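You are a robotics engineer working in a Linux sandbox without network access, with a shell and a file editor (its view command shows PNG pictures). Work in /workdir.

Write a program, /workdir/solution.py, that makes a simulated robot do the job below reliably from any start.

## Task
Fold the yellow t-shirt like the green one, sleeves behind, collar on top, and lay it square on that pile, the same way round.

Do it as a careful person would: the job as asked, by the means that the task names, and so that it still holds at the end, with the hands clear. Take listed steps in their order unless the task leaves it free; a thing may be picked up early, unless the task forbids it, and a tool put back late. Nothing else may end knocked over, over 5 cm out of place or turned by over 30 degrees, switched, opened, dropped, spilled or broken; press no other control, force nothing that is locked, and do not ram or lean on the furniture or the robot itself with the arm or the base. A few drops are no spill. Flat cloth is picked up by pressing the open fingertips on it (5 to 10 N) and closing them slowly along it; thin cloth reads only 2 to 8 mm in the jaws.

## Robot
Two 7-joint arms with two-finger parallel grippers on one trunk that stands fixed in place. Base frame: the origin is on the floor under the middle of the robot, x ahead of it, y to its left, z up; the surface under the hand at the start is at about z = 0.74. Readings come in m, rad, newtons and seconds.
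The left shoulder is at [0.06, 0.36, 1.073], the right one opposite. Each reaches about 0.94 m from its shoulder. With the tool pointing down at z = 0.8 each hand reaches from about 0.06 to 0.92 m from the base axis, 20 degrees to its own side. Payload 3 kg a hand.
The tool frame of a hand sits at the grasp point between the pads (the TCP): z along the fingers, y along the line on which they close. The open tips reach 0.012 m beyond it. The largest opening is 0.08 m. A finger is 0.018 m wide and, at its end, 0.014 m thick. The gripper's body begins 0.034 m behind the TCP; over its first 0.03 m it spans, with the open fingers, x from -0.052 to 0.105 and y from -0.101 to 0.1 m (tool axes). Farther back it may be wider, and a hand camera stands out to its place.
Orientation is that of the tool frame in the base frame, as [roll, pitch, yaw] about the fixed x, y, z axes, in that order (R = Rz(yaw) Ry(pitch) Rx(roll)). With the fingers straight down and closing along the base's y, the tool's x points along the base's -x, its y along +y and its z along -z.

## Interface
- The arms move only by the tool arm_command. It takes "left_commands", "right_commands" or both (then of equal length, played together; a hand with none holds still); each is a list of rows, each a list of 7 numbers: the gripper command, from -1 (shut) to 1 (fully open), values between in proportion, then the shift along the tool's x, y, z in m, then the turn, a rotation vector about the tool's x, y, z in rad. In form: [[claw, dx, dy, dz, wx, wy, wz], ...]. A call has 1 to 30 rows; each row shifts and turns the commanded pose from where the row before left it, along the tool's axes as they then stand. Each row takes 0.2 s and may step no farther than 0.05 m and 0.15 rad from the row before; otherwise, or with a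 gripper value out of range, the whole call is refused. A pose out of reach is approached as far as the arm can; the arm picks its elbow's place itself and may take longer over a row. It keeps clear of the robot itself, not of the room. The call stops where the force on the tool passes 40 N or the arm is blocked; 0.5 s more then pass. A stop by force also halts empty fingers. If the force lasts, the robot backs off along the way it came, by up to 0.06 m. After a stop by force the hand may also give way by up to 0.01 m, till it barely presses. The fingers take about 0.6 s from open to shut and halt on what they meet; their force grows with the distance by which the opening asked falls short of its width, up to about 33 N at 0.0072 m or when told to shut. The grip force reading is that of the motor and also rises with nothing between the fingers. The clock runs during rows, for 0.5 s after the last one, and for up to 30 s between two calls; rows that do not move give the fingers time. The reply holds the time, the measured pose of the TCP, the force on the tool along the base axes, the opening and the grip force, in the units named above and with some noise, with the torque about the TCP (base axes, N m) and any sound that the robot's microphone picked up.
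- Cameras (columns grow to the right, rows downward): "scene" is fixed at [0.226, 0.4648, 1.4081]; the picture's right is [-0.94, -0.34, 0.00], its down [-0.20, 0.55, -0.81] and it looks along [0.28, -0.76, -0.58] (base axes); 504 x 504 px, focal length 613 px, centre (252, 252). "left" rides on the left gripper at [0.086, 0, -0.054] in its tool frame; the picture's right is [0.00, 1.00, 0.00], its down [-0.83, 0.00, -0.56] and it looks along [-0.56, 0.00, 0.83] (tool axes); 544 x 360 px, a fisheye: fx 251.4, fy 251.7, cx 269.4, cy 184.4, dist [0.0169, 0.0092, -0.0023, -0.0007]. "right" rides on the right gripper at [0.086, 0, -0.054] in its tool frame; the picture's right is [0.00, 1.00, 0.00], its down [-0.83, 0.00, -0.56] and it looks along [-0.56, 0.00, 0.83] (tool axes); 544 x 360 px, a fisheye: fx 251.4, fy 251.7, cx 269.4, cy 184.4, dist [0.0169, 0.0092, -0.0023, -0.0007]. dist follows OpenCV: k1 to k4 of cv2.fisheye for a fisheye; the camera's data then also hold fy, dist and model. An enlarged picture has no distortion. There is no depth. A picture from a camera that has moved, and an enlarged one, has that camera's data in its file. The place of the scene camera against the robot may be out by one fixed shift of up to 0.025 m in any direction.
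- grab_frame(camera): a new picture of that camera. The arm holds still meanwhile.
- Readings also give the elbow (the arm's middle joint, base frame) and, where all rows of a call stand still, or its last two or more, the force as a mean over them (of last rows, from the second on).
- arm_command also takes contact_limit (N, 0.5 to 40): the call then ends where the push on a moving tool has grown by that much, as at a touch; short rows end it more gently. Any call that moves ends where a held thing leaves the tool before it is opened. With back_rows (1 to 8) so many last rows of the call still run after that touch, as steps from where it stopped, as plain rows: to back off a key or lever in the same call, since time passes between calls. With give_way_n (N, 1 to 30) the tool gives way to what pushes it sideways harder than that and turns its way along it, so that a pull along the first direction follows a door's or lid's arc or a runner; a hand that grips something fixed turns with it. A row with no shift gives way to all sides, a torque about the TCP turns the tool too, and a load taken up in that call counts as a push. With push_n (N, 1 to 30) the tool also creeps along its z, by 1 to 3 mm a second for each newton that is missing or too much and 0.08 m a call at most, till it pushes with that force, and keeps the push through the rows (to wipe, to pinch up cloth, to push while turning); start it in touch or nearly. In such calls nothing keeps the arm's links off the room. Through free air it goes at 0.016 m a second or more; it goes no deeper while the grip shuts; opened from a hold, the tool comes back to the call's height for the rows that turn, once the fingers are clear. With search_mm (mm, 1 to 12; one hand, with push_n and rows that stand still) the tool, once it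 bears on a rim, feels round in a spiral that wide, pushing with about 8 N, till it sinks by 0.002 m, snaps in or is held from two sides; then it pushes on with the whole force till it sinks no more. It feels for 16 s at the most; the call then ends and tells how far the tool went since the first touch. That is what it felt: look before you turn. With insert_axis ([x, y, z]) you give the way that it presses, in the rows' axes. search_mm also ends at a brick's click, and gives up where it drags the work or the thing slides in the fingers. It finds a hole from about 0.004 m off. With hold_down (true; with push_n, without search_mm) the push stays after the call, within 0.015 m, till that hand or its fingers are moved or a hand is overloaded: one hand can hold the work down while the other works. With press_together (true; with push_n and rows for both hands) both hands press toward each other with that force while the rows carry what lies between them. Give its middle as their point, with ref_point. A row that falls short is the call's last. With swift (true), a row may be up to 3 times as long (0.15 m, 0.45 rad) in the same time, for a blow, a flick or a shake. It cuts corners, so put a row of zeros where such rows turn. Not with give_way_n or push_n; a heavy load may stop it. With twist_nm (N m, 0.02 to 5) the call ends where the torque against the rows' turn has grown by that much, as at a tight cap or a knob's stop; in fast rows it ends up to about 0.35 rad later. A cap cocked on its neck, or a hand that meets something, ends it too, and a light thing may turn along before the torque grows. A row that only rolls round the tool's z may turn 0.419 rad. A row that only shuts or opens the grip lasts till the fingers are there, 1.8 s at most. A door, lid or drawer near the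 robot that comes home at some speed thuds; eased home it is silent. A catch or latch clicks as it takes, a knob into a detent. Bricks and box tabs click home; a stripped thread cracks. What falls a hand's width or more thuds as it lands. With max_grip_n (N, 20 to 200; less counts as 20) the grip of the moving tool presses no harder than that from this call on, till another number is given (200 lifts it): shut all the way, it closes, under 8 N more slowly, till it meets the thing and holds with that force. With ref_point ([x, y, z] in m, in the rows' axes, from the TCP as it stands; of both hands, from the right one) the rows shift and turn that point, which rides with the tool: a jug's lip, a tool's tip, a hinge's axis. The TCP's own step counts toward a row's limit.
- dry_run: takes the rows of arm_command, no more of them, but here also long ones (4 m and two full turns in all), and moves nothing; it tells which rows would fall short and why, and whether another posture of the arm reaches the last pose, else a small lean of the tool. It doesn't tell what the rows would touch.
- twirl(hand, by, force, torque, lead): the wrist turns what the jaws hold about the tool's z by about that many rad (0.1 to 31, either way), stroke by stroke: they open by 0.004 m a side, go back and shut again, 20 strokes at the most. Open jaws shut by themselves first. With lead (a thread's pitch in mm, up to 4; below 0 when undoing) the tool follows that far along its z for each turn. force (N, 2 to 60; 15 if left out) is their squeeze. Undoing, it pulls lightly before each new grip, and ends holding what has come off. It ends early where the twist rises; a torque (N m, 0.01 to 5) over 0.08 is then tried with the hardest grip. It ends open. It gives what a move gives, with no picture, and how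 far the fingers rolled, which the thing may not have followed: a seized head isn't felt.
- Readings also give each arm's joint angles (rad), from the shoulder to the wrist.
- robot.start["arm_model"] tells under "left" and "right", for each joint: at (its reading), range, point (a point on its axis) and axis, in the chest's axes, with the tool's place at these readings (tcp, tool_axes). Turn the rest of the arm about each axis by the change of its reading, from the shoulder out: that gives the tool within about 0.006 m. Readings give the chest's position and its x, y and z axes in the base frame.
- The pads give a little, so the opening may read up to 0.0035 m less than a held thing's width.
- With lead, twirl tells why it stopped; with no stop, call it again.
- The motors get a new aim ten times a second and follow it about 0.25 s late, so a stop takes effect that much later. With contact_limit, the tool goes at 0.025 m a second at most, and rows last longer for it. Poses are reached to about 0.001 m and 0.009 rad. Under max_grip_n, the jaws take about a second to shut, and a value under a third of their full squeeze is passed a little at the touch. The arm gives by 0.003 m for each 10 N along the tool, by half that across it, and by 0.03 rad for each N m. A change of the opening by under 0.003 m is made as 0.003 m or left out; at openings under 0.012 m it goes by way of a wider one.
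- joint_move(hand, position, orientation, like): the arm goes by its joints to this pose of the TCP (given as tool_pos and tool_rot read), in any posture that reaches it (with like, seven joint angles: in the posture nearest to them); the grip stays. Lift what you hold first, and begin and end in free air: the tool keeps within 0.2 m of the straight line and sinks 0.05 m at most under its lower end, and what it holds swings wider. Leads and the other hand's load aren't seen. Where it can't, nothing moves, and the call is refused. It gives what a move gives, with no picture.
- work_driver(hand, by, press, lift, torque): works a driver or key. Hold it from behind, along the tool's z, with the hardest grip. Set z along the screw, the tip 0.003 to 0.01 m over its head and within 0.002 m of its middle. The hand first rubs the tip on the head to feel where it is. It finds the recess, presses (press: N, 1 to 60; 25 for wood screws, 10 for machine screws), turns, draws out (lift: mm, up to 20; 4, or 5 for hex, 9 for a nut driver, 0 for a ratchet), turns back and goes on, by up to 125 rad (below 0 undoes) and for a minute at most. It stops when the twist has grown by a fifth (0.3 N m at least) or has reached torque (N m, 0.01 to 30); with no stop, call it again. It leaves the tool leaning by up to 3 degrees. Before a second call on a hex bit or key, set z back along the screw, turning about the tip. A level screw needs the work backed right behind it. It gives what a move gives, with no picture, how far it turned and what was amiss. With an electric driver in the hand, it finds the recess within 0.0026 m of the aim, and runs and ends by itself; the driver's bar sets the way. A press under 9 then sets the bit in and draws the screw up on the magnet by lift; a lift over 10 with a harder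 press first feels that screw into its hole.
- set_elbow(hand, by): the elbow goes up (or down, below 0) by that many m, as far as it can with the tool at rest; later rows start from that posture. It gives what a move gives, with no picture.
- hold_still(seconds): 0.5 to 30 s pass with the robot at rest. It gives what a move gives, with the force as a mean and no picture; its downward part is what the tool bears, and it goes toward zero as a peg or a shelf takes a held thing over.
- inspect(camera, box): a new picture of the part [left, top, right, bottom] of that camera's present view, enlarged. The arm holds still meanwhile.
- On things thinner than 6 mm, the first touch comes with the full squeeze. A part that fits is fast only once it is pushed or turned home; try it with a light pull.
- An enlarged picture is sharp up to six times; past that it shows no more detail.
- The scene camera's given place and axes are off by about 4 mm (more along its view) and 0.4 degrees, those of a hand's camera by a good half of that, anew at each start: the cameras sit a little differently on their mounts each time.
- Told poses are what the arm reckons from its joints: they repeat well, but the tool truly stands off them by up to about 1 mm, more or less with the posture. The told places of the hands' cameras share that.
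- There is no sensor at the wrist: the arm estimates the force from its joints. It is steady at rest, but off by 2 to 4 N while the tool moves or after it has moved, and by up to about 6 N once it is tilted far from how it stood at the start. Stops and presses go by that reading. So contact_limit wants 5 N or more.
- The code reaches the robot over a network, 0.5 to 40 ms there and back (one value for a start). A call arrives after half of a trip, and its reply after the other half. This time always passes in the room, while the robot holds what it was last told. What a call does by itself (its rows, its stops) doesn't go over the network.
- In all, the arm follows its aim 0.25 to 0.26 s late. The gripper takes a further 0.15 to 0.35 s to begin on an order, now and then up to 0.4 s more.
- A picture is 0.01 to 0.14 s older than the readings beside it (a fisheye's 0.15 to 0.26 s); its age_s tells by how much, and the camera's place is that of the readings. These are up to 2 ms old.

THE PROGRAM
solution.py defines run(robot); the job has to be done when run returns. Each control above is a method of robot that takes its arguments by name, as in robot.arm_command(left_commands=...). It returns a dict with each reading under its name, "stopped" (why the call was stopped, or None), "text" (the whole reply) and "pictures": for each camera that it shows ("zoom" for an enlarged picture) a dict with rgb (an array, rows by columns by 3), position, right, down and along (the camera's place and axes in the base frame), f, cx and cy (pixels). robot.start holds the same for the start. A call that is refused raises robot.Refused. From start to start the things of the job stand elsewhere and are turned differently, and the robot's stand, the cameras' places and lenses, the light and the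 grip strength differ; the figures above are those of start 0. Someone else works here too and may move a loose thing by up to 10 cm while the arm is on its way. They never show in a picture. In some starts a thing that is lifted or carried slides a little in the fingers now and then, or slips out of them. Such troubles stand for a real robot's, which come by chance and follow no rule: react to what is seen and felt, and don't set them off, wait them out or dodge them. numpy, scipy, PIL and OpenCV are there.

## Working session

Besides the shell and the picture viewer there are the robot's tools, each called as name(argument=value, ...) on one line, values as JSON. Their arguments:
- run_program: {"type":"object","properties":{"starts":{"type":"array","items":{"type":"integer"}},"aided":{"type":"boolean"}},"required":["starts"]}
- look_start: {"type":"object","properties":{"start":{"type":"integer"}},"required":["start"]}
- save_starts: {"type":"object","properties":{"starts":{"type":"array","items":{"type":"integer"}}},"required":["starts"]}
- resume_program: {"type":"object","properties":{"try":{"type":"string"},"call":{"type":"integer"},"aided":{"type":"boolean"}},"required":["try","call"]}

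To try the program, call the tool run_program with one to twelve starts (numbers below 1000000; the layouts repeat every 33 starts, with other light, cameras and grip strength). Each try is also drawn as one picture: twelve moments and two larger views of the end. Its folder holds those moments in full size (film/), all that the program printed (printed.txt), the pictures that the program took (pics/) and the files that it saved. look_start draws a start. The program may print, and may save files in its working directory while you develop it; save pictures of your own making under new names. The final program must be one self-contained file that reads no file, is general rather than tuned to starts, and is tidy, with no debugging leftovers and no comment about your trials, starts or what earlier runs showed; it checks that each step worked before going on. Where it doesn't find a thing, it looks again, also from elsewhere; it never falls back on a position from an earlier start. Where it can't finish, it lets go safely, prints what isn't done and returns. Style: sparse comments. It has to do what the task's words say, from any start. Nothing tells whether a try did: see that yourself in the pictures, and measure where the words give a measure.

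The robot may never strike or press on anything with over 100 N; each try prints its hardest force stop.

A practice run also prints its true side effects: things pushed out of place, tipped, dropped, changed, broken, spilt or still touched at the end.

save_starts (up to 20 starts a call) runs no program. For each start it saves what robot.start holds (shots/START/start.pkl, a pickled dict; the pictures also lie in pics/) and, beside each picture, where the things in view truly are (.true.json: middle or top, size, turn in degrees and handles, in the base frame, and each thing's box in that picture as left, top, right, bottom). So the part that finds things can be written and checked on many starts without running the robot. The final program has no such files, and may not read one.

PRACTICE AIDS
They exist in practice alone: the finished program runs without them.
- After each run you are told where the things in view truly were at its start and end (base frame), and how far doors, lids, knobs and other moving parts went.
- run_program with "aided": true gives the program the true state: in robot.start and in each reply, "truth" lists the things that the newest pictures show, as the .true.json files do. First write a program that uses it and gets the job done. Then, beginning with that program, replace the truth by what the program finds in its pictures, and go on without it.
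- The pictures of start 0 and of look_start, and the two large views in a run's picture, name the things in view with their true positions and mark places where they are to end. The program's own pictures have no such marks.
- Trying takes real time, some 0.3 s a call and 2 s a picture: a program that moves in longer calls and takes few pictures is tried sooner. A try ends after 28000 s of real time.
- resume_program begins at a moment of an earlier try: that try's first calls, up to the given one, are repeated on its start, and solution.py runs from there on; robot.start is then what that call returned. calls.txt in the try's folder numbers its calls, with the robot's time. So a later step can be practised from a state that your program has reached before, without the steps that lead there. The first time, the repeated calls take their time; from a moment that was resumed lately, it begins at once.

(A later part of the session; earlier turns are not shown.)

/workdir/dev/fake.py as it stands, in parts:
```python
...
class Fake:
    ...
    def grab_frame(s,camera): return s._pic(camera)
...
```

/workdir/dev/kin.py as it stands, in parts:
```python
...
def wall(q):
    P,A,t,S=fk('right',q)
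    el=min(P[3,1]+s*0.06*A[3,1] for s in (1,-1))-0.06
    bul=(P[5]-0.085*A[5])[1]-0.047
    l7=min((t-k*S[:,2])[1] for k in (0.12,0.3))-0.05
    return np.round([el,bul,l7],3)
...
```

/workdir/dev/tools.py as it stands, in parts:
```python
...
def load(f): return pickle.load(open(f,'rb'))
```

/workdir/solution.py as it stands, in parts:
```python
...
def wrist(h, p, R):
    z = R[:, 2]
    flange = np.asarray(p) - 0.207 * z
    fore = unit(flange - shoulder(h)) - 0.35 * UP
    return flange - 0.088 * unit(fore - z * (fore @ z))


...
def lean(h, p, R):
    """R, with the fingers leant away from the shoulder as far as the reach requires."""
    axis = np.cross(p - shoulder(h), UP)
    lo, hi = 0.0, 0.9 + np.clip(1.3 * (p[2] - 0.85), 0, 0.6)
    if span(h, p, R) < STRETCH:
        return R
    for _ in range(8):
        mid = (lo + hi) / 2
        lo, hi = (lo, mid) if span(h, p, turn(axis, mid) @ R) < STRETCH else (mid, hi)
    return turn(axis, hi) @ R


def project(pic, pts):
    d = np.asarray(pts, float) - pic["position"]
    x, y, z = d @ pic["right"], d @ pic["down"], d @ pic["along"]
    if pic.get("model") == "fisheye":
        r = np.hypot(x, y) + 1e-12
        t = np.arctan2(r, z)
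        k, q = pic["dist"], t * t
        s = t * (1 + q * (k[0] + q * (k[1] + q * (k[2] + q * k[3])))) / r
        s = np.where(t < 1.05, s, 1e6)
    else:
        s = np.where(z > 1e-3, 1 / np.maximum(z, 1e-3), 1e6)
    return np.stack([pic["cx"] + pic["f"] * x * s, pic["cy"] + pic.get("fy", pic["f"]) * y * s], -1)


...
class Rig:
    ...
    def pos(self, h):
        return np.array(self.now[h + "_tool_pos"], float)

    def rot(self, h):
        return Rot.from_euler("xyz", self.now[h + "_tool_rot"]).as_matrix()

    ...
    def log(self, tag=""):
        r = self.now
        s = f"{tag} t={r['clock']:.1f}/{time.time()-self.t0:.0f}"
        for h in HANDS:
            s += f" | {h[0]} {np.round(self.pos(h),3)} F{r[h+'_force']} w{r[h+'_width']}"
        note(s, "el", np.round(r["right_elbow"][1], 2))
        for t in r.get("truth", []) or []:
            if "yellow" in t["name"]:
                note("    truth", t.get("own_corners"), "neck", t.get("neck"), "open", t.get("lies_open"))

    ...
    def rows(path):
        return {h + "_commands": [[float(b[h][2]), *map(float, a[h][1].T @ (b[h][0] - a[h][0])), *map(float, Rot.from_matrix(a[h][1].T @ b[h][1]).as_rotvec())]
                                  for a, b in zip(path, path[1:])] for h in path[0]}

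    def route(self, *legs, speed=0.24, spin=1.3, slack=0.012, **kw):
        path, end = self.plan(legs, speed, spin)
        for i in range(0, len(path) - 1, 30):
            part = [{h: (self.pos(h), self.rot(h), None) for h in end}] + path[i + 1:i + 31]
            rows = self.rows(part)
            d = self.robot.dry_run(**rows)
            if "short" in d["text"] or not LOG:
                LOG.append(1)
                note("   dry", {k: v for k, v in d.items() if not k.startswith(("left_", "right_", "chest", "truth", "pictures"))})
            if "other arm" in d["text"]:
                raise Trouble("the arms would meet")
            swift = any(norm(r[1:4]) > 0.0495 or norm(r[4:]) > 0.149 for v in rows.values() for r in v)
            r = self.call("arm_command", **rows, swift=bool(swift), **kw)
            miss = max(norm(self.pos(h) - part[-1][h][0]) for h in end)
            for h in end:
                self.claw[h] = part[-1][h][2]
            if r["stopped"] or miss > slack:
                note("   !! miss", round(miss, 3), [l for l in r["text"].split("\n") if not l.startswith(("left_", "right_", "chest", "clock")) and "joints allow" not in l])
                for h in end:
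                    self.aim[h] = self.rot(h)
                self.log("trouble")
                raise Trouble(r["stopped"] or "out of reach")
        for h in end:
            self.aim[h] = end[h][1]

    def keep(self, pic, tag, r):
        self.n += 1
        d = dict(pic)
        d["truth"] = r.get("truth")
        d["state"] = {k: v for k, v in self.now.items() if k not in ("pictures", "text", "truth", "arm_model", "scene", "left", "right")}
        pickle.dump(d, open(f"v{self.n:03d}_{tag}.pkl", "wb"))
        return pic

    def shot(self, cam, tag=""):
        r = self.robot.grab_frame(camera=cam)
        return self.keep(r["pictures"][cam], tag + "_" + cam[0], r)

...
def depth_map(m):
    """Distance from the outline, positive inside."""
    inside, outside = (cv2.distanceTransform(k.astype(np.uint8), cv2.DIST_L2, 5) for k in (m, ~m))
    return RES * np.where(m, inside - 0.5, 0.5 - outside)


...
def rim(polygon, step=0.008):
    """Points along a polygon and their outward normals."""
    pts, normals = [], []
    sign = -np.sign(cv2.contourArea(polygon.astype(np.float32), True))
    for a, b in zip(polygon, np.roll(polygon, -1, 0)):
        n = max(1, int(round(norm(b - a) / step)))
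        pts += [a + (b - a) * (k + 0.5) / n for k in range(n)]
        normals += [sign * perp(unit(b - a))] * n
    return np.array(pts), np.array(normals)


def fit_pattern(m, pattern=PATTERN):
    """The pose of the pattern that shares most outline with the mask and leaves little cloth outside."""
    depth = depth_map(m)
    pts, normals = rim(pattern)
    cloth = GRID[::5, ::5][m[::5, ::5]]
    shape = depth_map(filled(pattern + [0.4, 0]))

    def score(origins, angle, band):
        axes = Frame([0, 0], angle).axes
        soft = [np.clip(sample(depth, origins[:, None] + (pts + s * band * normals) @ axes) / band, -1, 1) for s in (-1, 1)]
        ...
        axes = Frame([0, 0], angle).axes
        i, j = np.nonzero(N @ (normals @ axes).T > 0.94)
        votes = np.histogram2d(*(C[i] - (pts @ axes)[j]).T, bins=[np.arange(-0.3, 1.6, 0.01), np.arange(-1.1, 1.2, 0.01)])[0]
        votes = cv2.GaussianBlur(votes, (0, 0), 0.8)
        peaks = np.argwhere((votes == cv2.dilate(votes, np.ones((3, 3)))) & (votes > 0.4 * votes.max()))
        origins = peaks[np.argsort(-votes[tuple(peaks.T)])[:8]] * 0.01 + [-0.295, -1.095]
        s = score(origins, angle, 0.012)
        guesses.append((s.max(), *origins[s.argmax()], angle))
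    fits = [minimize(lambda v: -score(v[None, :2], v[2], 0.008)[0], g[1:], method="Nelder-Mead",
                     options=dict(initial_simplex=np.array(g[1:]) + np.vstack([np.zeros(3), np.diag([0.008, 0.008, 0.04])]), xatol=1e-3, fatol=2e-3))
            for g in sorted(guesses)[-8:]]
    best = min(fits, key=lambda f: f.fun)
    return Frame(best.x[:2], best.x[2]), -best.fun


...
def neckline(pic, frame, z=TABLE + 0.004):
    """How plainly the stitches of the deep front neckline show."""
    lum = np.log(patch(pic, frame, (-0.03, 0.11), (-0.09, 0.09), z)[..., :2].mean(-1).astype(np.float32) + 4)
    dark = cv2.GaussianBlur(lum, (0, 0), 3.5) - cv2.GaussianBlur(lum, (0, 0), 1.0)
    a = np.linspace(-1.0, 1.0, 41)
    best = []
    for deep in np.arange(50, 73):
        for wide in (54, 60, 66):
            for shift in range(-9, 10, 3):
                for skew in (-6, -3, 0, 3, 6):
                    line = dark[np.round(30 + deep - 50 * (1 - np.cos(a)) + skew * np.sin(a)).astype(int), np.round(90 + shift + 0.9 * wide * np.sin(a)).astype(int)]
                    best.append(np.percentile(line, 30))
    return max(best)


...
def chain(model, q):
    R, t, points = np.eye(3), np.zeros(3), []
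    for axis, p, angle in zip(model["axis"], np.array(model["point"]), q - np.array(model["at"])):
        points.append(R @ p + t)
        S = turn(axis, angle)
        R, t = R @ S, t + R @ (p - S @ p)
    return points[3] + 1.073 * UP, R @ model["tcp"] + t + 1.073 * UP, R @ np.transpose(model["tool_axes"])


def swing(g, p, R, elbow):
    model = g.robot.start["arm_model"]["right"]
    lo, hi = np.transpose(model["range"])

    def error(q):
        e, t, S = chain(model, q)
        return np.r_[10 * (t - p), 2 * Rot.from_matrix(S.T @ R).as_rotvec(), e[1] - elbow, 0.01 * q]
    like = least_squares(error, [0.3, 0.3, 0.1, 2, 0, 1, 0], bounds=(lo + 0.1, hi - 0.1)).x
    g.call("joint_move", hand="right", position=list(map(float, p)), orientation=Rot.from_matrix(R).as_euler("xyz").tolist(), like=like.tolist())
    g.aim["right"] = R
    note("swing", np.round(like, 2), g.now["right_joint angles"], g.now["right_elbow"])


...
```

```bash
cd /workdir; cat > dev/sol.py <<'EOF'
"""Folds the yellow t-shirt and lays it on the pile of folded ones.

The heap is strung out and spread, laid on its front and folded in from both sides. The pile is
slid to where both hands reach it, the shirt is doubled onto it, and the pile is slid back.
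"""
import pickle, time  #D
import cv2
import numpy as np
from scipy import ndimage
from scipy.optimize import least_squares, minimize
from scipy.spatial.transform import Rotation as Rot

HANDS = ("left", "right")
SIDE = {"left": 1, "right": -1}
UP = np.array([0.0, 0.0, 1.0])
TABLE, PILE_TOP, CHEST = 0.74, 0.782, 1.073
PILE = np.array([0.1145, 0.0945])  # half length and half width
TIP = 0.012  # the fingertips beyond the TCP
STRETCH = 0.70  # farthest the wrist goes from the shoulder
BITE = 0.036  # opening of the fingers for a pinch
FOLD = 0.095  # the side folds from the shirt's middle line
ROLL = 0.006  # a fold bulges beyond its line by this much

# Half outline of the open shirt: distance from the neck toward the hem, and from the middle line.
HALF = np.array([[0.016, 0], [0.012, 0.03], [0, 0.055], [0.035, 0.135], [0.115, 0.25], [0.195, 0.193],
                 [0.18, 0.158], [0.43, 0.158], [0.43, 0]])
CUFF, HEM = HALF[4], HALF[7]
LENGTH = HEM[0]
PATTERN = np.vstack([HALF, HALF[-2:0:-1] * [1, -1]])

# Grid of the top views.
RES, X0, X1, Y0, Y1 = 0.002, 0.1, 1.2, -0.7, 0.8
GRID = np.stack(np.meshgrid(np.arange(X1, X0, -RES), np.arange(Y1, Y0, -RES), indexing="ij"), -1)


class Trouble(Exception):
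    pass


def note(*a):  #D
    with open("log.txt", "a") as f:  #D
        print(*[np.round(v, 3).tolist() if isinstance(v, (float, np.floating, np.ndarray)) else v for v in a], file=f)  #D
#D
#D
# ---------------------------------------------------------------- geometry

def norm(v):
    return np.linalg.norm(v, axis=-1)


def unit(v):
    return np.asarray(v, float) / (norm(v) + 1e-12)


def perp(v):
    return np.array([-v[1], v[0]])


def heading(v):
    return np.arctan2(v[1], v[0])


def toward(angle):
    return np.array([np.cos(angle), np.sin(angle)])


def wrap(angle):
    return (angle + np.pi) % (2 * np.pi) - np.pi


def turn(axis, angle):
    return Rot.from_rotvec(unit(axis) * angle).as_matrix()


def rotvec(R, S):
    return Rot.from_matrix(R.T @ S).as_rotvec()


class Frame:
    def __init__(self, origin, angle):
        self.origin, self.angle, self.axis = np.asarray(origin, float), wrap(angle), toward(angle)
        self.axes = np.array([self.axis, perp(self.axis)])

    def out(self, q):
        return self.origin + np.asarray(q, float) @ self.axes

    def into(self, p):
        return (np.asarray(p, float) - self.origin) @ self.axes.T


def corners(pile):
    return pile.out(PILE * [[1, 1], [1, -1], [-1, -1], [-1, 1]])


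def off_pile(pile, p):
    return norm(np.maximum(np.abs(pile.into(p)) - PILE, 0))


# ---------------------------------------------------------------- the arms

def down(yaw=0.0, tilt=0.0):
    """Fingers down; yaw 0 has the camera on the robot's side; a tilt above 0 raises the camera."""
    return turn(UP, yaw) @ np.diag([-1.0, 1.0, -1.0]) @ turn([0, 1, 0], tilt)


def outward(h):
    return down(-SIDE[h] * np.pi / 2)


def claw_of(width):
    return width / 0.04 - 1


def shoulder(h):
    return np.array([0.06, 0.36 * SIDE[h], CHEST])


def span(h, p, R):
    """Distance from the shoulder to the wrist."""
    z = R[:, 2]
    arm = np.asarray(p, float) - 0.207 * z - shoulder(h)
    fore = unit(arm) - 0.35 * UP
    return norm(arm - 0.088 * unit(fore - z * (fore @ z)))


def lean(h, p, R):
    """R, with the fingers leant away from the shoulder as far as the reach requires."""
    if span(h, p, R) < STRETCH:
        return R
    axis = np.cross(p - shoulder(h), UP)
    lo, hi = 0.0, 0.9 + np.clip(1.3 * (p[2] - 0.85), 0, 0.6)
    for _ in range(8):
        mid = (lo + hi) / 2
        lo, hi = (lo, mid) if span(h, p, turn(axis, mid) @ R) < STRETCH else (mid, hi)
    return turn(axis, hi) @ R


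def reaches(h, p, R):
    p = np.asarray(p, float)
    return span(h, p, lean(h, p, R)) < STRETCH + 0.003


def chain(model, q):
    """Elbow, tool position and tool rotation at these joint angles."""
    R, t, joints = np.eye(3), CHEST * UP, []
    for axis, p, angle in zip(model["axis"], np.array(model["point"]), q - np.array(model["at"])):
        joints.append(R @ p + t)
        S = turn(axis, angle)
        R, t = R @ S, t + R @ (p - S @ p)
    return joints[3], R @ model["tcp"] + t, R @ np.transpose(model["tool_axes"])


class Rig:
    def __init__(self, robot):
        self.robot, self.now = robot, robot.start
        self.claw = {h: min(claw_of(self.width(h)), 1.0) for h in HANDS}
        self.claw = {h: c if c > -0.6 else -1.0 for h, c in self.claw.items()}  #D
        self.aim = {h: self.rot(h) for h in HANDS}
        self.n, self.t0 = 0, time.time()  #D

    def pos(self, h):
        return np.array(self.now[h + "_tool_pos"], float)

    def rot(self, h):
        return Rot.from_euler("xyz", self.now[h + "_tool_rot"]).as_matrix()

    def width(self, h):
        return self.now[h + "_width"]

    def holds(self, h):
        return self.claw[h] == -1 and self.width(h) > 0.0008

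    def ask(self, name, **kw):
        try:
            return getattr(self.robot, name)(**kw)
        except self.robot.Refused as why:
            raise Trouble(f"{name} was refused: {why}")

    def call(self, name, **kw):
        self.now = self.ask(name, **kw)
        self.worst = min(getattr(self, "worst", 0), self.clearance())  #D
        return self.now["stopped"]

    def clearance(self):  #D
        model, q = self.robot.start["arm_model"]["right"], np.array(self.now["right_joint angles"])  #D
        R, t, P, A = np.eye(3), CHEST * UP, [], []  #D
        for axis, p, angle in zip(model["axis"], np.array(model["point"]), q - np.array(model["at"])):  #D
            P.append(R @ p + t); A.append(R @ axis); S = turn(axis, angle); R, t = R @ S, t + R @ (p - S @ p)  #D
        return min(P[3][1] - 0.06 * abs(A[3][1]) - 0.06, (P[5] - 0.085 * A[5])[1] - 0.047)  #D
#D
    def log(self, tag=""):  #D
        r = self.now  #D
        s = f"{tag} t={r['clock']:.1f}/{time.time()-self.t0:.0f}"  #D
        for h in HANDS:  #D
            s += f" | {h[0]} {np.round(self.pos(h),3)} F{r[h+'_force']} w{r[h+'_width']}"  #D
        note(s, "el", round(r["right_elbow"][1], 2), "arm", round(getattr(self, "worst", 0), 3))  #D
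        self.worst = 0  #D
#D
    def keep(self, pic, tag, r):  #D
        self.n += 1  #D
        state = {k: v for k, v in self.now.items() if k not in ("pictures", "text", "truth", "arm_model")}  #D
        pickle.dump(dict(pic, truth=r.get("truth"), state=state), open(f"v{self.n:03d}_{tag}.pkl", "wb"))  #D
#D
    def plan(self, legs, speed, spin):
        """A leg is {hand: (position, rotation, claw)}, where None keeps a value, with its own "speed" or "rows"."""
        hands = [h for h in HANDS if any(h in leg for leg in legs)]
        at = {h: (self.pos(h), self.aim[h], self.claw[h]) for h in hands}
        path = [{h: (self.pos(h), self.rot(h), self.claw[h]) for h in hands}]
        for leg in legs:
            goal, n = {}, leg.get("rows", 1)
            for h in hands:
                p, R, c = (a if b is None else b for a, b in zip(at[h], (*leg.get(h, ()), None, None, None)))
                goal[h] = np.asarray(p, float), R, c
                n = max(n, norm(p - at[h][0]) / (0.2 * leg.get("speed", speed)), norm(rotvec(at[h][1], R)) / (0.2 * spin))
            for s in np.linspace(0, 1, int(np.ceil(n)) + 1)[1:]:
                row, last = {}, path[-1]
                for h in hands:
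                    (p, R, _), (q, S, c) = at[h], goal[h]
                    p = p + s * (q - p)
                    row[h] = p, lean(h, p, R @ Rot.from_rotvec(s * rotvec(R, S)).as_matrix()), c
                w = {h: rotvec(last[h][1], row[h][1]) for h in hands}
                for k in np.linspace(0, 1, int(max(map(norm, w.values())) / (0.22 * spin)) + 2)[1:]:
                    path.append({h: (last[h][0] + k * (row[h][0] - last[h][0]),
                                     last[h][1] @ Rot.from_rotvec(k * w[h]).as_matrix(), row[h][2]) for h in hands})
            at = goal
        return path, at

    def route(self, *legs, speed=0.24, spin=1.3, slack=0.015, **options):
        path, end = self.plan(legs, speed, spin)
        for i in range(0, len(path) - 1, 30):
            part = [{h: (self.pos(h), self.rot(h)) for h in end}] + path[i + 1:i + 31]
            rows = {h + "_commands": [[float(v) for v in (b[h][2], *a[h][1].T @ (b[h][0] - a[h][0]), *rotvec(a[h][1], b[h][1]))]
                                      for a, b in zip(part, part[1:])] for h in end}
            text = self.ask("dry_run", **rows)["text"]
            if "short" in text: note("   dry", text[:300].replace("\n", " / "))  #D
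            if "other arm" in text:
                raise Trouble("the arms would meet")
            swift = any(norm(r[1:4]) > 0.0495 or norm(r[4:]) > 0.149 for v in rows.values() for r in v)
            stopped = self.call("arm_command", **rows, swift=swift, **options)
            self.claw.update({h: part[-1][h][2] for h in end})
            if stopped or max(norm(self.pos(h) - part[-1][h][0]) for h in end) > slack:
                note("   !!", [np.round(part[-1][h][0], 3) for h in end], [l[:200] for l in self.now["text"].split("\n") if not l.startswith(("left_", "right_", "chest", "clock"))])  #D
                self.log("trouble")  #D
                self.aim.update({h: self.rot(h) for h in end})
                raise Trouble(stopped or "a pose was out of reach")
        self.aim.update({h: end[h][1] for h in end})

    def hurry(self, *legs):
        self.route(*legs, speed=0.45, spin=2.0, slack=0.03)

    def swing(self, p, R, elbow, near):
        """Takes the right arm there by its joints, with the elbow at that y, away from the wall."""
        model = self.robot.start["arm_model"]["right"]
        lo, hi = np.transpose(model["range"])
        p = np.asarray(p, float)
        S = lean("right", p, R)

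        def error(q):
            e, t, T = chain(model, q)
            return np.r_[10 * (t - p), 2 * rotvec(T, S), e[1] - elbow, 0.02 * (q - near)]
        like = least_squares(error, near, bounds=(lo + 0.1, hi - 0.1)).x
        stopped = self.call("joint_move", hand="right", position=p.tolist(),
                            orientation=Rot.from_matrix(S).as_euler("xyz").tolist(), like=like.tolist())
        note("   swing", like, self.now["right_joint angles"])  #D
        self.aim["right"] = self.rot("right") if stopped else R
        if stopped:
            raise Trouble(stopped)

    def tuck_right(self):
        self.swing([0.33, -0.30, 1.15], down(0.5), -0.33, [0, -0.9, 0.2, 2.6, 0.2, 1.4, -0.5])

    def picture(self, h, box=None, tag=""):
        if box is None:
            r = self.ask("grab_frame", camera=h)  #D
            self.keep(r["pictures"][h], f"{tag}_{h[0]}", r)  #D
            return r["pictures"][h]  #D
            return self.ask("grab_frame", camera=h)["pictures"][h]
        r = self.ask("inspect", camera=h, box=[int(b) for b in box])  #D
        self.keep(r["pictures"]["zoom"], f"{tag}_{h[0]}z", r)  #D
        return r["pictures"]["zoom"]  #D
        return self.ask("inspect", camera=h, box=[int(b) for b in box])["pictures"]["zoom"]

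    def close_up(self, h, pic, points, tag=""):
        """An enlarged picture that takes in these points."""
        size = pic["rgb"].shape[1::-1]
        uv = project(pic, points).clip(0, size)
        lo, hi = np.maximum(uv.min(0) - 14, 0), np.minimum(uv.max(0) + 14, size)
        return self.picture(h, [*lo, *hi], tag) if (hi - lo).min() > 40 else pic


# ---------------------------------------------------------------- pictures

def project(pic, points):
    d = np.asarray(points, float) - pic["position"]
    x, y, z = d @ pic["right"], d @ pic["down"], d @ pic["along"]
    if pic.get("model") == "fisheye":
        r = np.hypot(x, y) + 1e-12
        t = np.arctan2(r, z)
        s = np.where(t < 1.05, t * np.polyval([*pic["dist"][::-1], 1], t * t) / r, 1e6)
    else:
        s = np.where(z > 1e-3, 1 / np.maximum(z, 1e-3), 1e6)
    return np.stack([pic["cx"] + pic["f"] * x * s, pic["cy"] + pic.get("fy", pic["f"]) * y * s], -1)


def at_height(xy, z):
    return np.concatenate([xy, np.full(np.shape(xy)[:-1] + (1,), z)], -1)


def resample(pic, xy, z):
    uv = project(pic, at_height(xy, z)).clip(-9, 9999).astype(np.float32)
    return cv2.remap(pic["rgb"], uv[..., 0], uv[..., 1], cv2.INTER_LINEAR)


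def to_px(p):
    return (np.array([X1, Y1]) - p)[..., ::-1] / RES


def biggest(m):
    n, labels, stats, _ = cv2.connectedComponentsWithStats(m.astype(np.uint8))
    return labels == 1 + np.argmax(stats[1:, 4]) if n > 1 else labels > 0


def opened(m, k):
    return cv2.morphologyEx(m.astype(np.uint8), cv2.MORPH_OPEN, np.ones((k, k), np.uint8)) > 0


def area(m):
    return m.sum() * RES ** 2


def outline(m):
    c = max(cv2.findContours(m.astype(np.uint8), cv2.RETR_EXTERNAL, cv2.CHAIN_APPROX_NONE)[0], key=len)[:, 0]
    return GRID[c[:, 1], c[:, 0]]


def colours(pic, z):
    """Masks on the top view at that height; the table's wood is the reference for the colour cast."""
    f = np.log(cv2.GaussianBlur(resample(pic, GRID, z).astype(np.float32), (0, 0), 0.8) + 2)
    gr, bl, lum = f[..., 1] - f[..., 0], f[..., 2] - f[..., :2].mean(-1), f[..., 1]
    woody = (gr > -0.4) & (gr < 0) & (bl > -0.62) & (bl < -0.15) & (lum > 3.5)
    if woody.sum() < 100:
        raise Trouble("the table is not in view")
    gr, bl = gr - np.median(gr[woody]), bl - np.median(bl[woody])
    return dict(yellow=(bl < -0.36) & (gr > -0.27) & (gr < 0.1), green=(gr > 0.4) & (bl < 0.68), blueness=bl,
                wood=(np.abs(bl) < 0.25) & (np.abs(gr) < 0.12) & (lum > 2.5))


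def cloth_mask(pics, z=TABLE + 0.006):
    seen = [colours(p, z) for p in pics]
    m = np.any([s["yellow"] for s in seen], 0) & ~np.any([opened(s["wood"], 2) for s in seen], 0)
    return ndimage.binary_fill_holes(biggest(opened(m, 3)))


def depth_map(m):
    """Distance from the outline, positive inside."""
    inside, outside = (cv2.distanceTransform(k.astype(np.uint8), cv2.DIST_L2, 5) for k in (m, ~m))
    return RES * np.where(m, inside - 0.5, 0.5 - outside)


def sample(image, p):
    uv = to_px(p)
    return ndimage.map_coordinates(image, [uv[..., 1], uv[..., 0]], order=1, mode="nearest")


def filled(polygon):
    return cv2.fillPoly(np.zeros(GRID.shape[:2], np.uint8), [np.round(16 * to_px(polygon)).astype(np.int32)], 1, shift=4) > 0


def rim(polygon, step=0.008):
    """Points along a polygon and their outward normals."""
    points, normals = [], []
    sign = -np.sign(cv2.contourArea(polygon.astype(np.float32), True))
    for a, b in zip(polygon, np.roll(polygon, -1, 0)):
        n = int(round(norm(b - a) / step))
        points += [a + (b - a) * (k + 0.5) / n for k in range(n)]
        normals += [sign * perp(unit(b - a))] * n
    return np.array(points), np.array(normals)


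def folded(*sides):
    """The pattern with these sides folded in."""
    return np.c_[PATTERN[:, 0], PATTERN[:, 1].clip(-FOLD if -1 in sides else -1, FOLD if 1 in sides else 1)]


def fit_pattern(m, pattern=PATTERN, near=None):
    """The pose of the pattern that shares most outline with the mask and leaves little cloth outside."""
    depth, shape = depth_map(m), depth_map(filled(pattern + [0.4, 0]))
    points, normals = rim(pattern)
    cloth = GRID[::5, ::5][m[::5, ::5]]

    def score(origins, angle, band):
        axes = Frame([0, 0], angle).axes
        inner, outer = (np.clip(sample(depth, origins[:, None] + (points + s * band * normals) @ axes) / band, -1, 1) for s in (-1, 1))
        stray = np.clip(-sample(shape, (cloth - origins[:, None]) @ axes.T + [0.4, 0]) / 0.02, 0, 1)
        return (np.clip((inner - outer) / 2, 0, 1) ** 2).mean(1) - 1.5 * stray.mean(1)

    C = outline(m)
    N = (np.roll(C, -4, 0) - np.roll(C, 4, 0))[::3]
    N = np.sign(cv2.contourArea(C.astype(np.float32), True)) * np.c_[N[:, 1], -N[:, 0]] / (norm(N)[:, None] + 1e-9)
    guesses = []
    for angle in np.radians(np.arange(0, 360, 5)) if near is None else near + np.radians(np.arange(-20, 21, 4)):
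        axes = Frame([0, 0], angle).axes
        i, j = np.nonzero(N @ (normals @ axes).T > 0.94)
        votes = np.histogram2d(*(C[::3][i] - (points @ axes)[j]).T, bins=[np.arange(-0.3, 1.6, 0.01), np.arange(-1.1, 1.2, 0.01)])[0]
        votes = cv2.GaussianBlur(votes, (0, 0), 0.8)
        peaks = np.argwhere((votes == cv2.dilate(votes, np.ones((3, 3)))) & (votes >= 0.4 * votes.max()))
        origins = peaks[np.argsort(-votes[tuple(peaks.T)])[:8]] * 0.01 + [-0.295, -1.095]
        s = score(origins, angle, 0.012)
        guesses.append((s.max(), *origins[s.argmax()], angle))
    simplex = np.vstack([np.zeros(3), np.diag([0.008, 0.008, 0.04])])
    best = min((minimize(lambda v: -score(v[None, :2], v[2], 0.008)[0], guess[1:], method="Nelder-Mead",
                         options=dict(initial_simplex=guess[1:] + simplex, xatol=1e-3, fatol=2e-3))
                for guess in sorted(guesses)[-8:]), key=lambda fit: fit.fun)
    return Frame(best.x[:2], best.x[2]), -best.fun


def misfit(m, polygon, margin=0.012):
    """Area of the polygon that the cloth leaves bare, and of cloth outside it."""
    depth = depth_map(filled(polygon))
    return area(~m & (depth > margin)), area(m & (depth < -margin))


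def neckline(pics, F, z=TABLE + 0.004):
    """How plainly the stitches of the deep front neckline show."""
    q = np.stack(np.meshgrid(np.arange(-0.03, 0.11, 0.001), np.arange(-0.09, 0.09, 0.001), indexing="ij"), -1)
    a = np.linspace(-1.0, 1.0, 41)
    deep, wide, shift, skew = (v[..., None] for v in np.meshgrid(np.arange(50, 73), [49, 54, 59], np.arange(-9, 10, 3), np.arange(-6, 7, 3)))
    rows = np.round(30 + deep - 50 * (1 - np.cos(a)) + skew * np.sin(a)).astype(int)
    columns = np.round(90 + shift + wide * np.sin(a)).astype(int)
    best = 0
    for pic in pics:
        lum = np.log(resample(pic, F.out(q), z)[..., :2].mean(-1).astype(np.float32) + 4)
        dark = cv2.GaussianBlur(lum, (0, 0), 3.5) - cv2.GaussianBlur(lum, (0, 0), 1.0)
        best = max(best, np.percentile(dark[rows, columns], 30, axis=-1).max())
    return best


def rectangle(m):
    """The frame of the smallest rectangle round the mask, along its longer side, and its size."""
    centre, size, angle = cv2.minAreaRect((1000 * outline(m)).astype(np.float32))
    return Frame(np.array(centre) / 1000, np.radians(angle + 90 * (size[1] > size[0]))), np.sort(size)[::-1] / 1000


def pile_frame(m):
    """The frame of a folded shirt, pointing to the end that has the notch of the collar."""
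    F, size = rectangle(m)
    if np.abs(size / 2 - PILE).max() > 0.02:
        return None
    s, t = F.into(GRID[m]).T
    notch = [(k * s)[np.abs(np.abs(t) - 0.05) < 0.012].max() - (k * s)[np.abs(t) < 0.012].max() for k in (1, -1)]
    note("   pile", F.origin, np.degrees(F.angle), size, "notch", np.array(notch))  #D
    F = Frame(F.origin, F.angle + np.pi * (notch[1] > notch[0]))
    return Frame(F.out([0.005, 0]), F.angle)


# ---------------------------------------------------------------- the workplace

class Site:
    """The table's near edge (x) and its edge by the wall (y), the other things on it, and the pile."""

    def __init__(self, g):
        for x, z in ((0.40, 1.22), (0.55, 1.25), (0.48, 1.1)):
            g.hurry({"left": ([x, 0.12, z + 0.03], down()), "right": ([x + 0.02, -0.26, z], down())})
            seen = [colours(g.picture(h, tag="site"), TABLE) for h in HANDS]
            yellow, wood, green = (np.any([s[k] for s in seen], 0) for k in ("yellow", "wood", "green"))
            shirt, pile = biggest(opened(yellow, 3)), biggest(opened(green, 5))
            if area(shirt) > 0.01 and area(pile) > 0.02:
                break
        else:
            raise Trouble("the shirt or the pile is not in view")
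        x, y = GRID[:, 0, 0], GRID[0, :, 1]
        bare = opened(seen[0]["wood"] | shirt | pile, 3)
        self.edge = x[biggest((bare[:, (y > -0.15) & (y < 0.35)].mean(1) > 0.6)[:, None])[:, 0]].min()
        share = (wood & (np.abs(seen[0]["blueness"]) < 0.15) | pile)[(x > self.edge + 0.02) & (x < self.edge + 0.5)].mean(0)
        self.wall = y[biggest(((share > 0.4) | (y > GRID[pile][:, 1].mean()))[:, None])[:, 0]].min()
        other = opened(~seen[0]["wood"] & ~ndimage.binary_dilation(shirt, iterations=12), 4)
        other &= (GRID[..., 0] > self.edge + 0.03) & (GRID[..., 0] < min(self.edge + 0.55, 0.9)) & (GRID[..., 1] > 0.15)
        self.high = GRID[other][:, 1].min(initial=0.5)
        self.pile = Frame(GRID[seen[1]["green"] & pile].mean(0) if area(seen[1]["green"] & pile) > 0.02 else GRID[pile].mean(0), 0)
        self.shirt = GRID[shirt].mean(0)
        self.home = None  # where the pile stood, once it has been slid
        self.line = max(self.edge + 0.16, 0.48)
        note("site", self.edge, self.wall, self.high, self.pile.origin, self.shirt)  #D

    @property
    def low(self):
        return corners(self.pile)[:, 1].max() + 0.012

    def free(self, p, R, width):
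        """Whether a hand at this pose is clear of the table, the pile and the wall."""
        finger = width / 2 + 0.035
        hull = p + np.array([[0, finger, -0.02], [0, -finger, -0.02], [0.1, 0, -0.045], [-0.052, 0, -0.055],
                             *[[a, b, -0.034] for a in (-0.025, 0.025) for b in (-0.1, 0.1)]]) @ R.T
        floor = np.where(off_pile(self.pile, hull[:, :2]) < 0.012, PILE_TOP, TABLE)
        return (hull[:, 2] > floor + 0.003).all() and hull[:, 1].min() > self.wall + 0.01


def over_pile(g, site, shift=(0, 0), z=1.12):
    """Takes the right hand above the pile and returns a close-up of it."""
    c = site.pile.origin + shift
    if g.pos("left")[1] < c[1] + 0.45 or g.pos("left")[2] < 1.0:
        g.hurry({"left": ([0.48, max(c[1] + 0.5, 0.25), 1.2], outward("left"), 1.0)})
    x = np.clip(c[0], 0.45, 0.68)
    near = [0.9, 0.5, -0.9, 1.9, 0.4, 1.2, 1.2] if x > 0.62 else [-0.4, -0.5, 0.5, 2.4, 0.3, 1.2, 1.4]
    g.swing([x, max(c[1] + 0.05, site.wall + 0.2), z], down(-np.pi / 2), -0.3, near)
    box = c + np.array([[a, b] for a in (-0.2, 0.2) for b in (-0.27, 0.2)])
    return g.close_up("right", g.picture("right", tag="pile"), at_height(box, TABLE), "pile")


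def find_pile(g, site):
    for shift, z in (((0, 0), 1.12), ((0, 0.08), 1.25), ((0.1, 0.05), 1.25), ((-0.1, 0.05), 1.25)):
        pic = over_pile(g, site, shift, z)
        m = biggest(opened(colours(pic, PILE_TOP - 0.004)["green"], 5))
        pile = pile_frame(m) if m.any() else None
        if pile:
            site.pile = pile
            step = np.gradient(np.median(colours(pic, TABLE)["blueness"][np.abs(GRID[:, 0, 0] - pile.origin[0]) < 0.1], 0))
            step[np.abs(GRID[0, :, 1] - site.wall) > 0.025] = 0
            if step.max() > 0.03 and pile.origin[1] < site.wall + 0.25:
                site.wall = GRID[0, step.argmax(), 1]
            note("pile", pile.origin, np.degrees(pile.angle), "wall", site.wall, step.max(), [(t["centre"][:2], t["yaw"] + 90) for t in g.robot.grab_frame(camera="right").get("truth") or [] if "folded" in t["name"]])  #D
            return
    raise Trouble("the pile is not in view")


def view(g, site, tag=""):
    """Looks at the shirt with both hands; returns its mask and the close-ups."""
    x, y = site.shirt
    for x, y, z in ((x, y, 1.17), (x, y, 1.27), (0.55, -0.15, 1.27), (0.55, 0.2, 1.27)):
        y = np.clip(y, site.wall + 0.38, 0.25)
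        g.hurry({h: ([np.clip(x, 0.48, 0.62), y + SIDE[h] * 0.17, z], outward(h), 1.0) for h in HANDS})
        pics = [g.picture(h, tag=tag) for h in HANDS]
        m = cloth_mask(pics)
        if area(m) > 0.012:
            pics = [g.close_up(h, pic, at_height(outline(m), TABLE), tag) for h, pic in zip(HANDS, pics)]
            m = cloth_mask(pics)
            site.shirt = GRID[m].mean(0)
            g.log(tag)  #D
            return m, pics
    raise Trouble("the shirt is not in view")


# ---------------------------------------------------------------- handling cloth

def pinch_pose(site, h, p, across, prefer, width=BITE, floor=TABLE):
    """The tool rotation that closes most nearly along `across` at p, or None."""
    p = np.array([*p, floor + 0.016])
    azimuth = heading(p - shoulder(h))
    options = []
    for skew in (0, 0.35, -0.35, 0.7, -0.7, 1.2, -1.2):
        for yaw in heading(across) + skew + np.pi * np.arange(-2.5, 3):
            if -3.5 < SIDE[h] * (yaw - azimuth) < 1.7:
                options += [(3 * abs(skew) + abs(wrap(yaw - prefer)) + 2 * abs(tilt), yaw, tilt)
                            for tilt in (0, 0.12, -0.12, 0.24, -0.24, 0.36, -0.36, 0.48, 0.6)]
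    for _, yaw, tilt in sorted(options):
        R = down(yaw, tilt)
        if span(h, p, R) < STRETCH - 0.003 and site.free(p, R, width):
            return R


def pinch(g, spots, width=BITE, top=TABLE + 0.006):
    """Presses the open fingers on {hand: (xy, rotation)} and shuts them; tells whether all hold cloth."""
    claw = claw_of(width)
    g.hurry({h: ([*p, top + 0.12], R, claw) for h, (p, R) in spots.items()})
    g.route({h: ([*p, top + 0.06],) for h, (p, R) in spots.items()},
            {h: ([*p, top + TIP],) for h, (p, R) in spots.items()} | {"rows": 3}, slack=0.03)
    g.log("  near")  #D
    rows = [[float(c), 0, 0, 0, 0, 0, 0] for c in [claw, *np.linspace(claw, -1, 4)]]
    g.call("arm_command", **{h + "_commands": rows for h in spots}, push_n=6.0)
    g.claw.update({h: -1.0 for h in spots})
    g.log("  shut")  #D
    if all(g.holds(h) for h in spots):
        return True
    release(g, spots)
    return False


def release(g, hands, shift=(0, 0)):
    g.route({h: (None, None, claw_of(0.025)) for h in hands} | {"rows": 2})
    g.route(*[{h: (g.pos(h) + [*shift, rise],) for h in hands} for rise in (0.02, 0.08)], slack=0.03)


def check_hold(g, hands):
    if not all(g.holds(h) for h in hands):
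        raise Trouble("the cloth slipped out")


def let_go(g, site):
    """Lays whatever is held on the free part of the table and lifts the open hands."""
    held = [h for h in HANDS if g.holds(h)]
    shut = [h for h in HANDS if g.claw[h] == -1]
    steps = []
    if held and max(g.pos(h)[2] for h in held) > 0.85:
        mid = np.mean([g.pos(h) for h in held], 0)
        x, y, drop = site.line, (site.low + site.high) / 2, min(g.pos(h)[2] for h in shut) - 0.80
        legs = [{h: (g.pos(h) + [x + dx - mid[0], y - mid[1], dz],) for h in shut} for dx, dz in ((0.1, 0), (-0.08, -drop))]
        steps.append(lambda: g.route(*legs, slack=0.1))
        site.shirt = np.array([x, y])
    steps += [lambda: g.route({h: (None, None, claw_of(0.04)) for h in HANDS} | {"rows": 3}),
              lambda: g.route({h: ([*g.pos(h)[:2], max(g.pos(h)[2], 0.98)],) for h in HANDS}, slack=0.1),
              lambda: g.route({h: (g.pos(h) + [0, 0.08 * SIDE[h] * (SIDE[h] * g.pos(h)[1] < 0.2), 0.05],) for h in HANDS}, slack=0.1)]
    for step in steps:
        try:
            step()
        except Trouble:
            pass


# ---------------------------------------------------------------- from the heap to an open shirt

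def tip_spot(site, h, m, rank, inset):
    """Where and how to pinch the point of the outline that ranks highest among those in reach."""
    C, P = outline(m)[::2], GRID[m]
    for tip in C[np.argsort(-rank(C))]:
        way = unit(tip - P[norm(P - tip) < 0.045].mean(0))
        p = tip - inset * way
        floor = PILE_TOP if off_pile(site.pile, p) < 0.02 else TABLE
        if p[0] > site.edge + 0.015 and reaches(h, [*p, floor + 0.016], down()):
            R = pinch_pose(site, h, p, perp(way), -SIDE[h] * np.pi / 2, 0.05, floor)
            if R is not None:
                return p, R, floor
    raise Trouble("the shirt is out of reach")


def take_tip(g, site, h, m, rank, inset=0.018, thick=0.008):
    p, R, floor = tip_spot(site, h, m, rank, inset)
    return pinch(g, {h: (p, R)}, 0.05, floor + thick)


def string_out(g, site):
    """Shakes out what the left hand holds and draws it along the table."""
    x, y0 = site.line, site.low + 0.06
    y1 = min(y0 + 0.55, site.high - 0.06)
    top, p = TABLE + 0.54, g.pos("left")
    shake = [{"left": ([x, y0 + 0.1, z],), "speed": 0.6} for z in (top - 0.11, top, top - 0.11, top)]
    g.route({"left": (p + 0.12 * UP,)}, {"left": ([x, y0 + 0.1, top], outward("left")), "speed": 0.35}, *shake,
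            {"left": ([x, y0, top - 0.03],)}, spin=2.0, slack=0.04)
    check_hold(g, ["left"])
    g.route({"left": ([x, y1 - 0.04, 0.80],), "speed": 0.3},
            {"left": ([x, y1, 0.775],), "right": ([x - 0.03, y1 - 0.42, 1.13], outward("right")), "speed": 0.4}, spin=2.0)
    site.shirt = np.array([x, y1 - 0.2])


def trail(g, site):
    """The mask of the strung-out shirt and the distance of its points from the left hand."""
    pic = g.picture("right", tag="trail")
    m = cloth_mask([pic])
    if area(m) < 0.008:
        raise Trouble("the shirt is not in view")
    hand = g.pos("left")[:2]
    return cloth_mask([g.close_up("right", pic, at_height(outline(m), TABLE), "trail")]), lambda P: norm(P - hand) * (P[:, 1] < hand[1])


def spread(g, site):
    """Shakes out what both hands hold by its ends and lays it down, drawing it away from the robot."""
    gap, y = norm(g.pos("left") - g.pos("right")) + 0.005, min((site.low + site.high) / 2, site.low + 0.34)
    end = np.clip(site.edge + 0.38, 0.72, 0.8)
    x, top = max(site.line, 0.52), TABLE + 0.35

    def both(x, z, slack=0.0, **pace):
        return {h: ([x, y + SIDE[h] * (gap - slack) / 2, z], outward(h)) for h in HANDS} | pace
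    shake = [both(x + 0.05, top - 0.05, 0.08, speed=0.5), both(x - 0.03, top + 0.04, speed=0.6)] * 2
    g.route({h: (g.pos(h) + 0.1 * UP,) for h in HANDS}, both(x, top), *shake, both(end - 0.3, top), speed=0.3, slack=0.04)
    check_hold(g, HANDS)
    g.route(both(end - 0.3, top - 0.05), both(end - 0.04, 0.79), both(end, 0.765), slack=0.03)
    release(g, HANDS)
    site.shirt = np.array([end - 0.15, y])


def unfold(g, site, m, attempt):
    """What trails farthest behind a held point is a corner; two such corners lie across the shirt."""
    g.tuck_right()
    way = toward(2.1 * attempt - 0.1)
    if not take_tip(g, site, "left", m, lambda C: C @ way, 0.022, 0.017):
        return
    for k in range(4):
        string_out(g, site)
        m, distance = trail(g, site)
        note("length", distance(outline(m)).max())  #D
        if distance(outline(m)).max() > (0.43, 0.43, 0.38, 0.3)[k]:
            break
        release(g, ["left"])
        g.tuck_right()
        if not take_tip(g, site, "left", m, distance):
            return
    for inset in (0.018, 0.028):
        if take_tip(g, site, "right", m, distance, inset):
            return spread(g, site)
        g.hurry({"right": ([site.line - 0.03, g.pos("left")[1] - 0.42, 1.13], outward("right"))})
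        m, distance = trail(g, site)
    release(g, ["left"])


# ---------------------------------------------------------------- the side folds

def side_spots(site, m, F, side):
    """The cuff and the hem corner of one side in the pattern's frame, and how far they are out of place."""
    Q = F.into(GRID[m]) * [1, side]
    found = []
    for q, way, radius in ((CUFF, [-0.1, 1], 0.06), (HEM, [1, 1], 0.08)):
        near = Q[norm(Q - q) < radius]
        if len(near) < 20:
            return None
        found.append(near[np.argmax(near @ way)])
    spots = (np.array(found) + [[0.004, -0.016], [-0.018, -0.006]]) * [1, side]
    P = F.out(spots)
    if P[:, 0].min() < site.edge + 0.012:
        return None
    for order in sorted([(0, 1), (1, 0)], key=lambda o: P[o[1], 1] - P[o[0], 1]):
        poses = {h: (P[i], pinch_pose(site, h, P[i], perp(F.axis), heading(P[1 - i] - P[i]))) for h, i in zip(HANDS, order)}
        if P[order[0], 1] > P[order[1], 1] - 0.08 and all(R is not None for _, R in poses.values()):
            held = {h: np.array([spots[i, 0], abs(spots[i, 1]) - BITE / 2]) for h, i in zip(HANDS, order)}
            return poses, held, norm(np.array(found) - [CUFF, HEM]).max()


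def lay(g, site, held, crease):
    """Hangs the shirt by one side and draws it toward the robot till its near fold line lies at x = crease."""
    way = np.sign(held["left"][0] - held["right"][0])
    middle = strip_place(site, way)
    y = {h: middle + way * (held[h][0] - LENGTH / 2) + SIDE[h] * 0.002 for h in HANDS}
    t = {h: held[h][1] for h in HANDS}

    def pose(touch, slip=0.0, clear=0.0):
        """The shirt lies on the table from its far cuff up to the line `touch`."""
        return {h: ([crease + FOLD - min(touch, t[h]) + slip, y[h], TABLE + 0.025 + clear + max(t[h] - touch, 0)], outward(h)) for h in HANDS}
    first, slip = -CUFF[1], 0.03
    while slip > -0.2 and not all(reaches(h, *v) for h, v in pose(first, slip, 0.02).items()):
        slip -= 0.01
    note("   slip", slip, "middle", middle, "crease", crease)  #D
    x = max((g.pos("left")[0] + g.pos("right")[0]) / 2, 0.5)
    g.route({h: (g.pos(h) + 0.12 * UP,) for h in HANDS}, pose(first, x - crease - FOLD + first, 0.02), pose(first, slip, 0.02),
            speed=0.3, slack=0.03)
    g.log("  hung")  #D
    check_hold(g, HANDS)
    g.route(pose(first, slip), pose(first + 0.06, slip - 0.02), pose(min(t.values()), 0.025), pose(max(t.values()), 0.025), pose(1))
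    g.log("  laid")  #D
    site.shirt = np.array([crease + FOLD, middle])
    return -way * np.pi / 2 + np.pi


def fold_over(g, radius, way):
    """Carries what each hand holds along `way` over a fold line at that distance, without pulling on it."""
    check_hold(g, HANDS)
    legs = [{h: ([*(g.pos(h)[:2] + 2 * r * share * way), TABLE + 0.026 + 0.006 * share + r * rise],
                 turn([*perp(way), 0], 0.35 * share) @ g.aim[h]) for h, r in radius.items()}
            for share, rise in ((0.1, 0.3), (0.3, 0.62), (0.5, 0.75), (0.72, 0.6), (0.92, 0.28), (1, 0))]
    g.route(*legs, speed=0.15)
    g.log("  folded")  #D
    release(g, HANDS, 0.012 * way)


def fold_near_side(g, site, tries):
    """Gets the shirt flat on its front and folds the near side in; returns the heading from neck to hem."""
    holds = 0
    for attempt in tries:
        m, pics = view(g, site, "flat")
        F, score = fit_pattern(m)
        near = 1 if F.axis[1] > 0 else -1
        grips = {k: side_spots(site, m, F, k * near) for k in (1, -1)} if score > 0.2 and area(m) > 0.06 else {}
        grips = {k: v for k, v in grips.items() if v}
        note("fit", score, "area", area(m), F.origin, np.degrees(F.angle), "neck", neckline(pics, F), {k: round(v[2], 3) for k, v in grips.items()})  #D
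        if not grips or holds > 4 or off_pile(site.pile, GRID[m]).min() == 0 and area(m) < 0.1:
            unfold(g, site, m, attempt)
            holds = 0
            continue
        front = neckline(pics, F) > 0.025
        side = -1 if front else 1
        if side not in grips or -side in grips and grips[side][2] > grips[-side][2] + 0.035:
            side = -side
        poses, held, error = grips[side]
        way = np.sign(held["left"][0] - held["right"][0])
        back_up = front != (side * near * way > 0)
        crease = max(0.44 - 0.012 * way, site.edge + 0.025)
        cover = area(m & filled(F.out(PATTERN))) / area(filled(F.out(PATTERN)))
        ready = back_up and (cover > 0.85 and error < 0.035 or site.edge > 0.37 and error < 0.05)
        note("  side", side, "back_up", back_up, "cover", cover, "ready", ready, held)  #D
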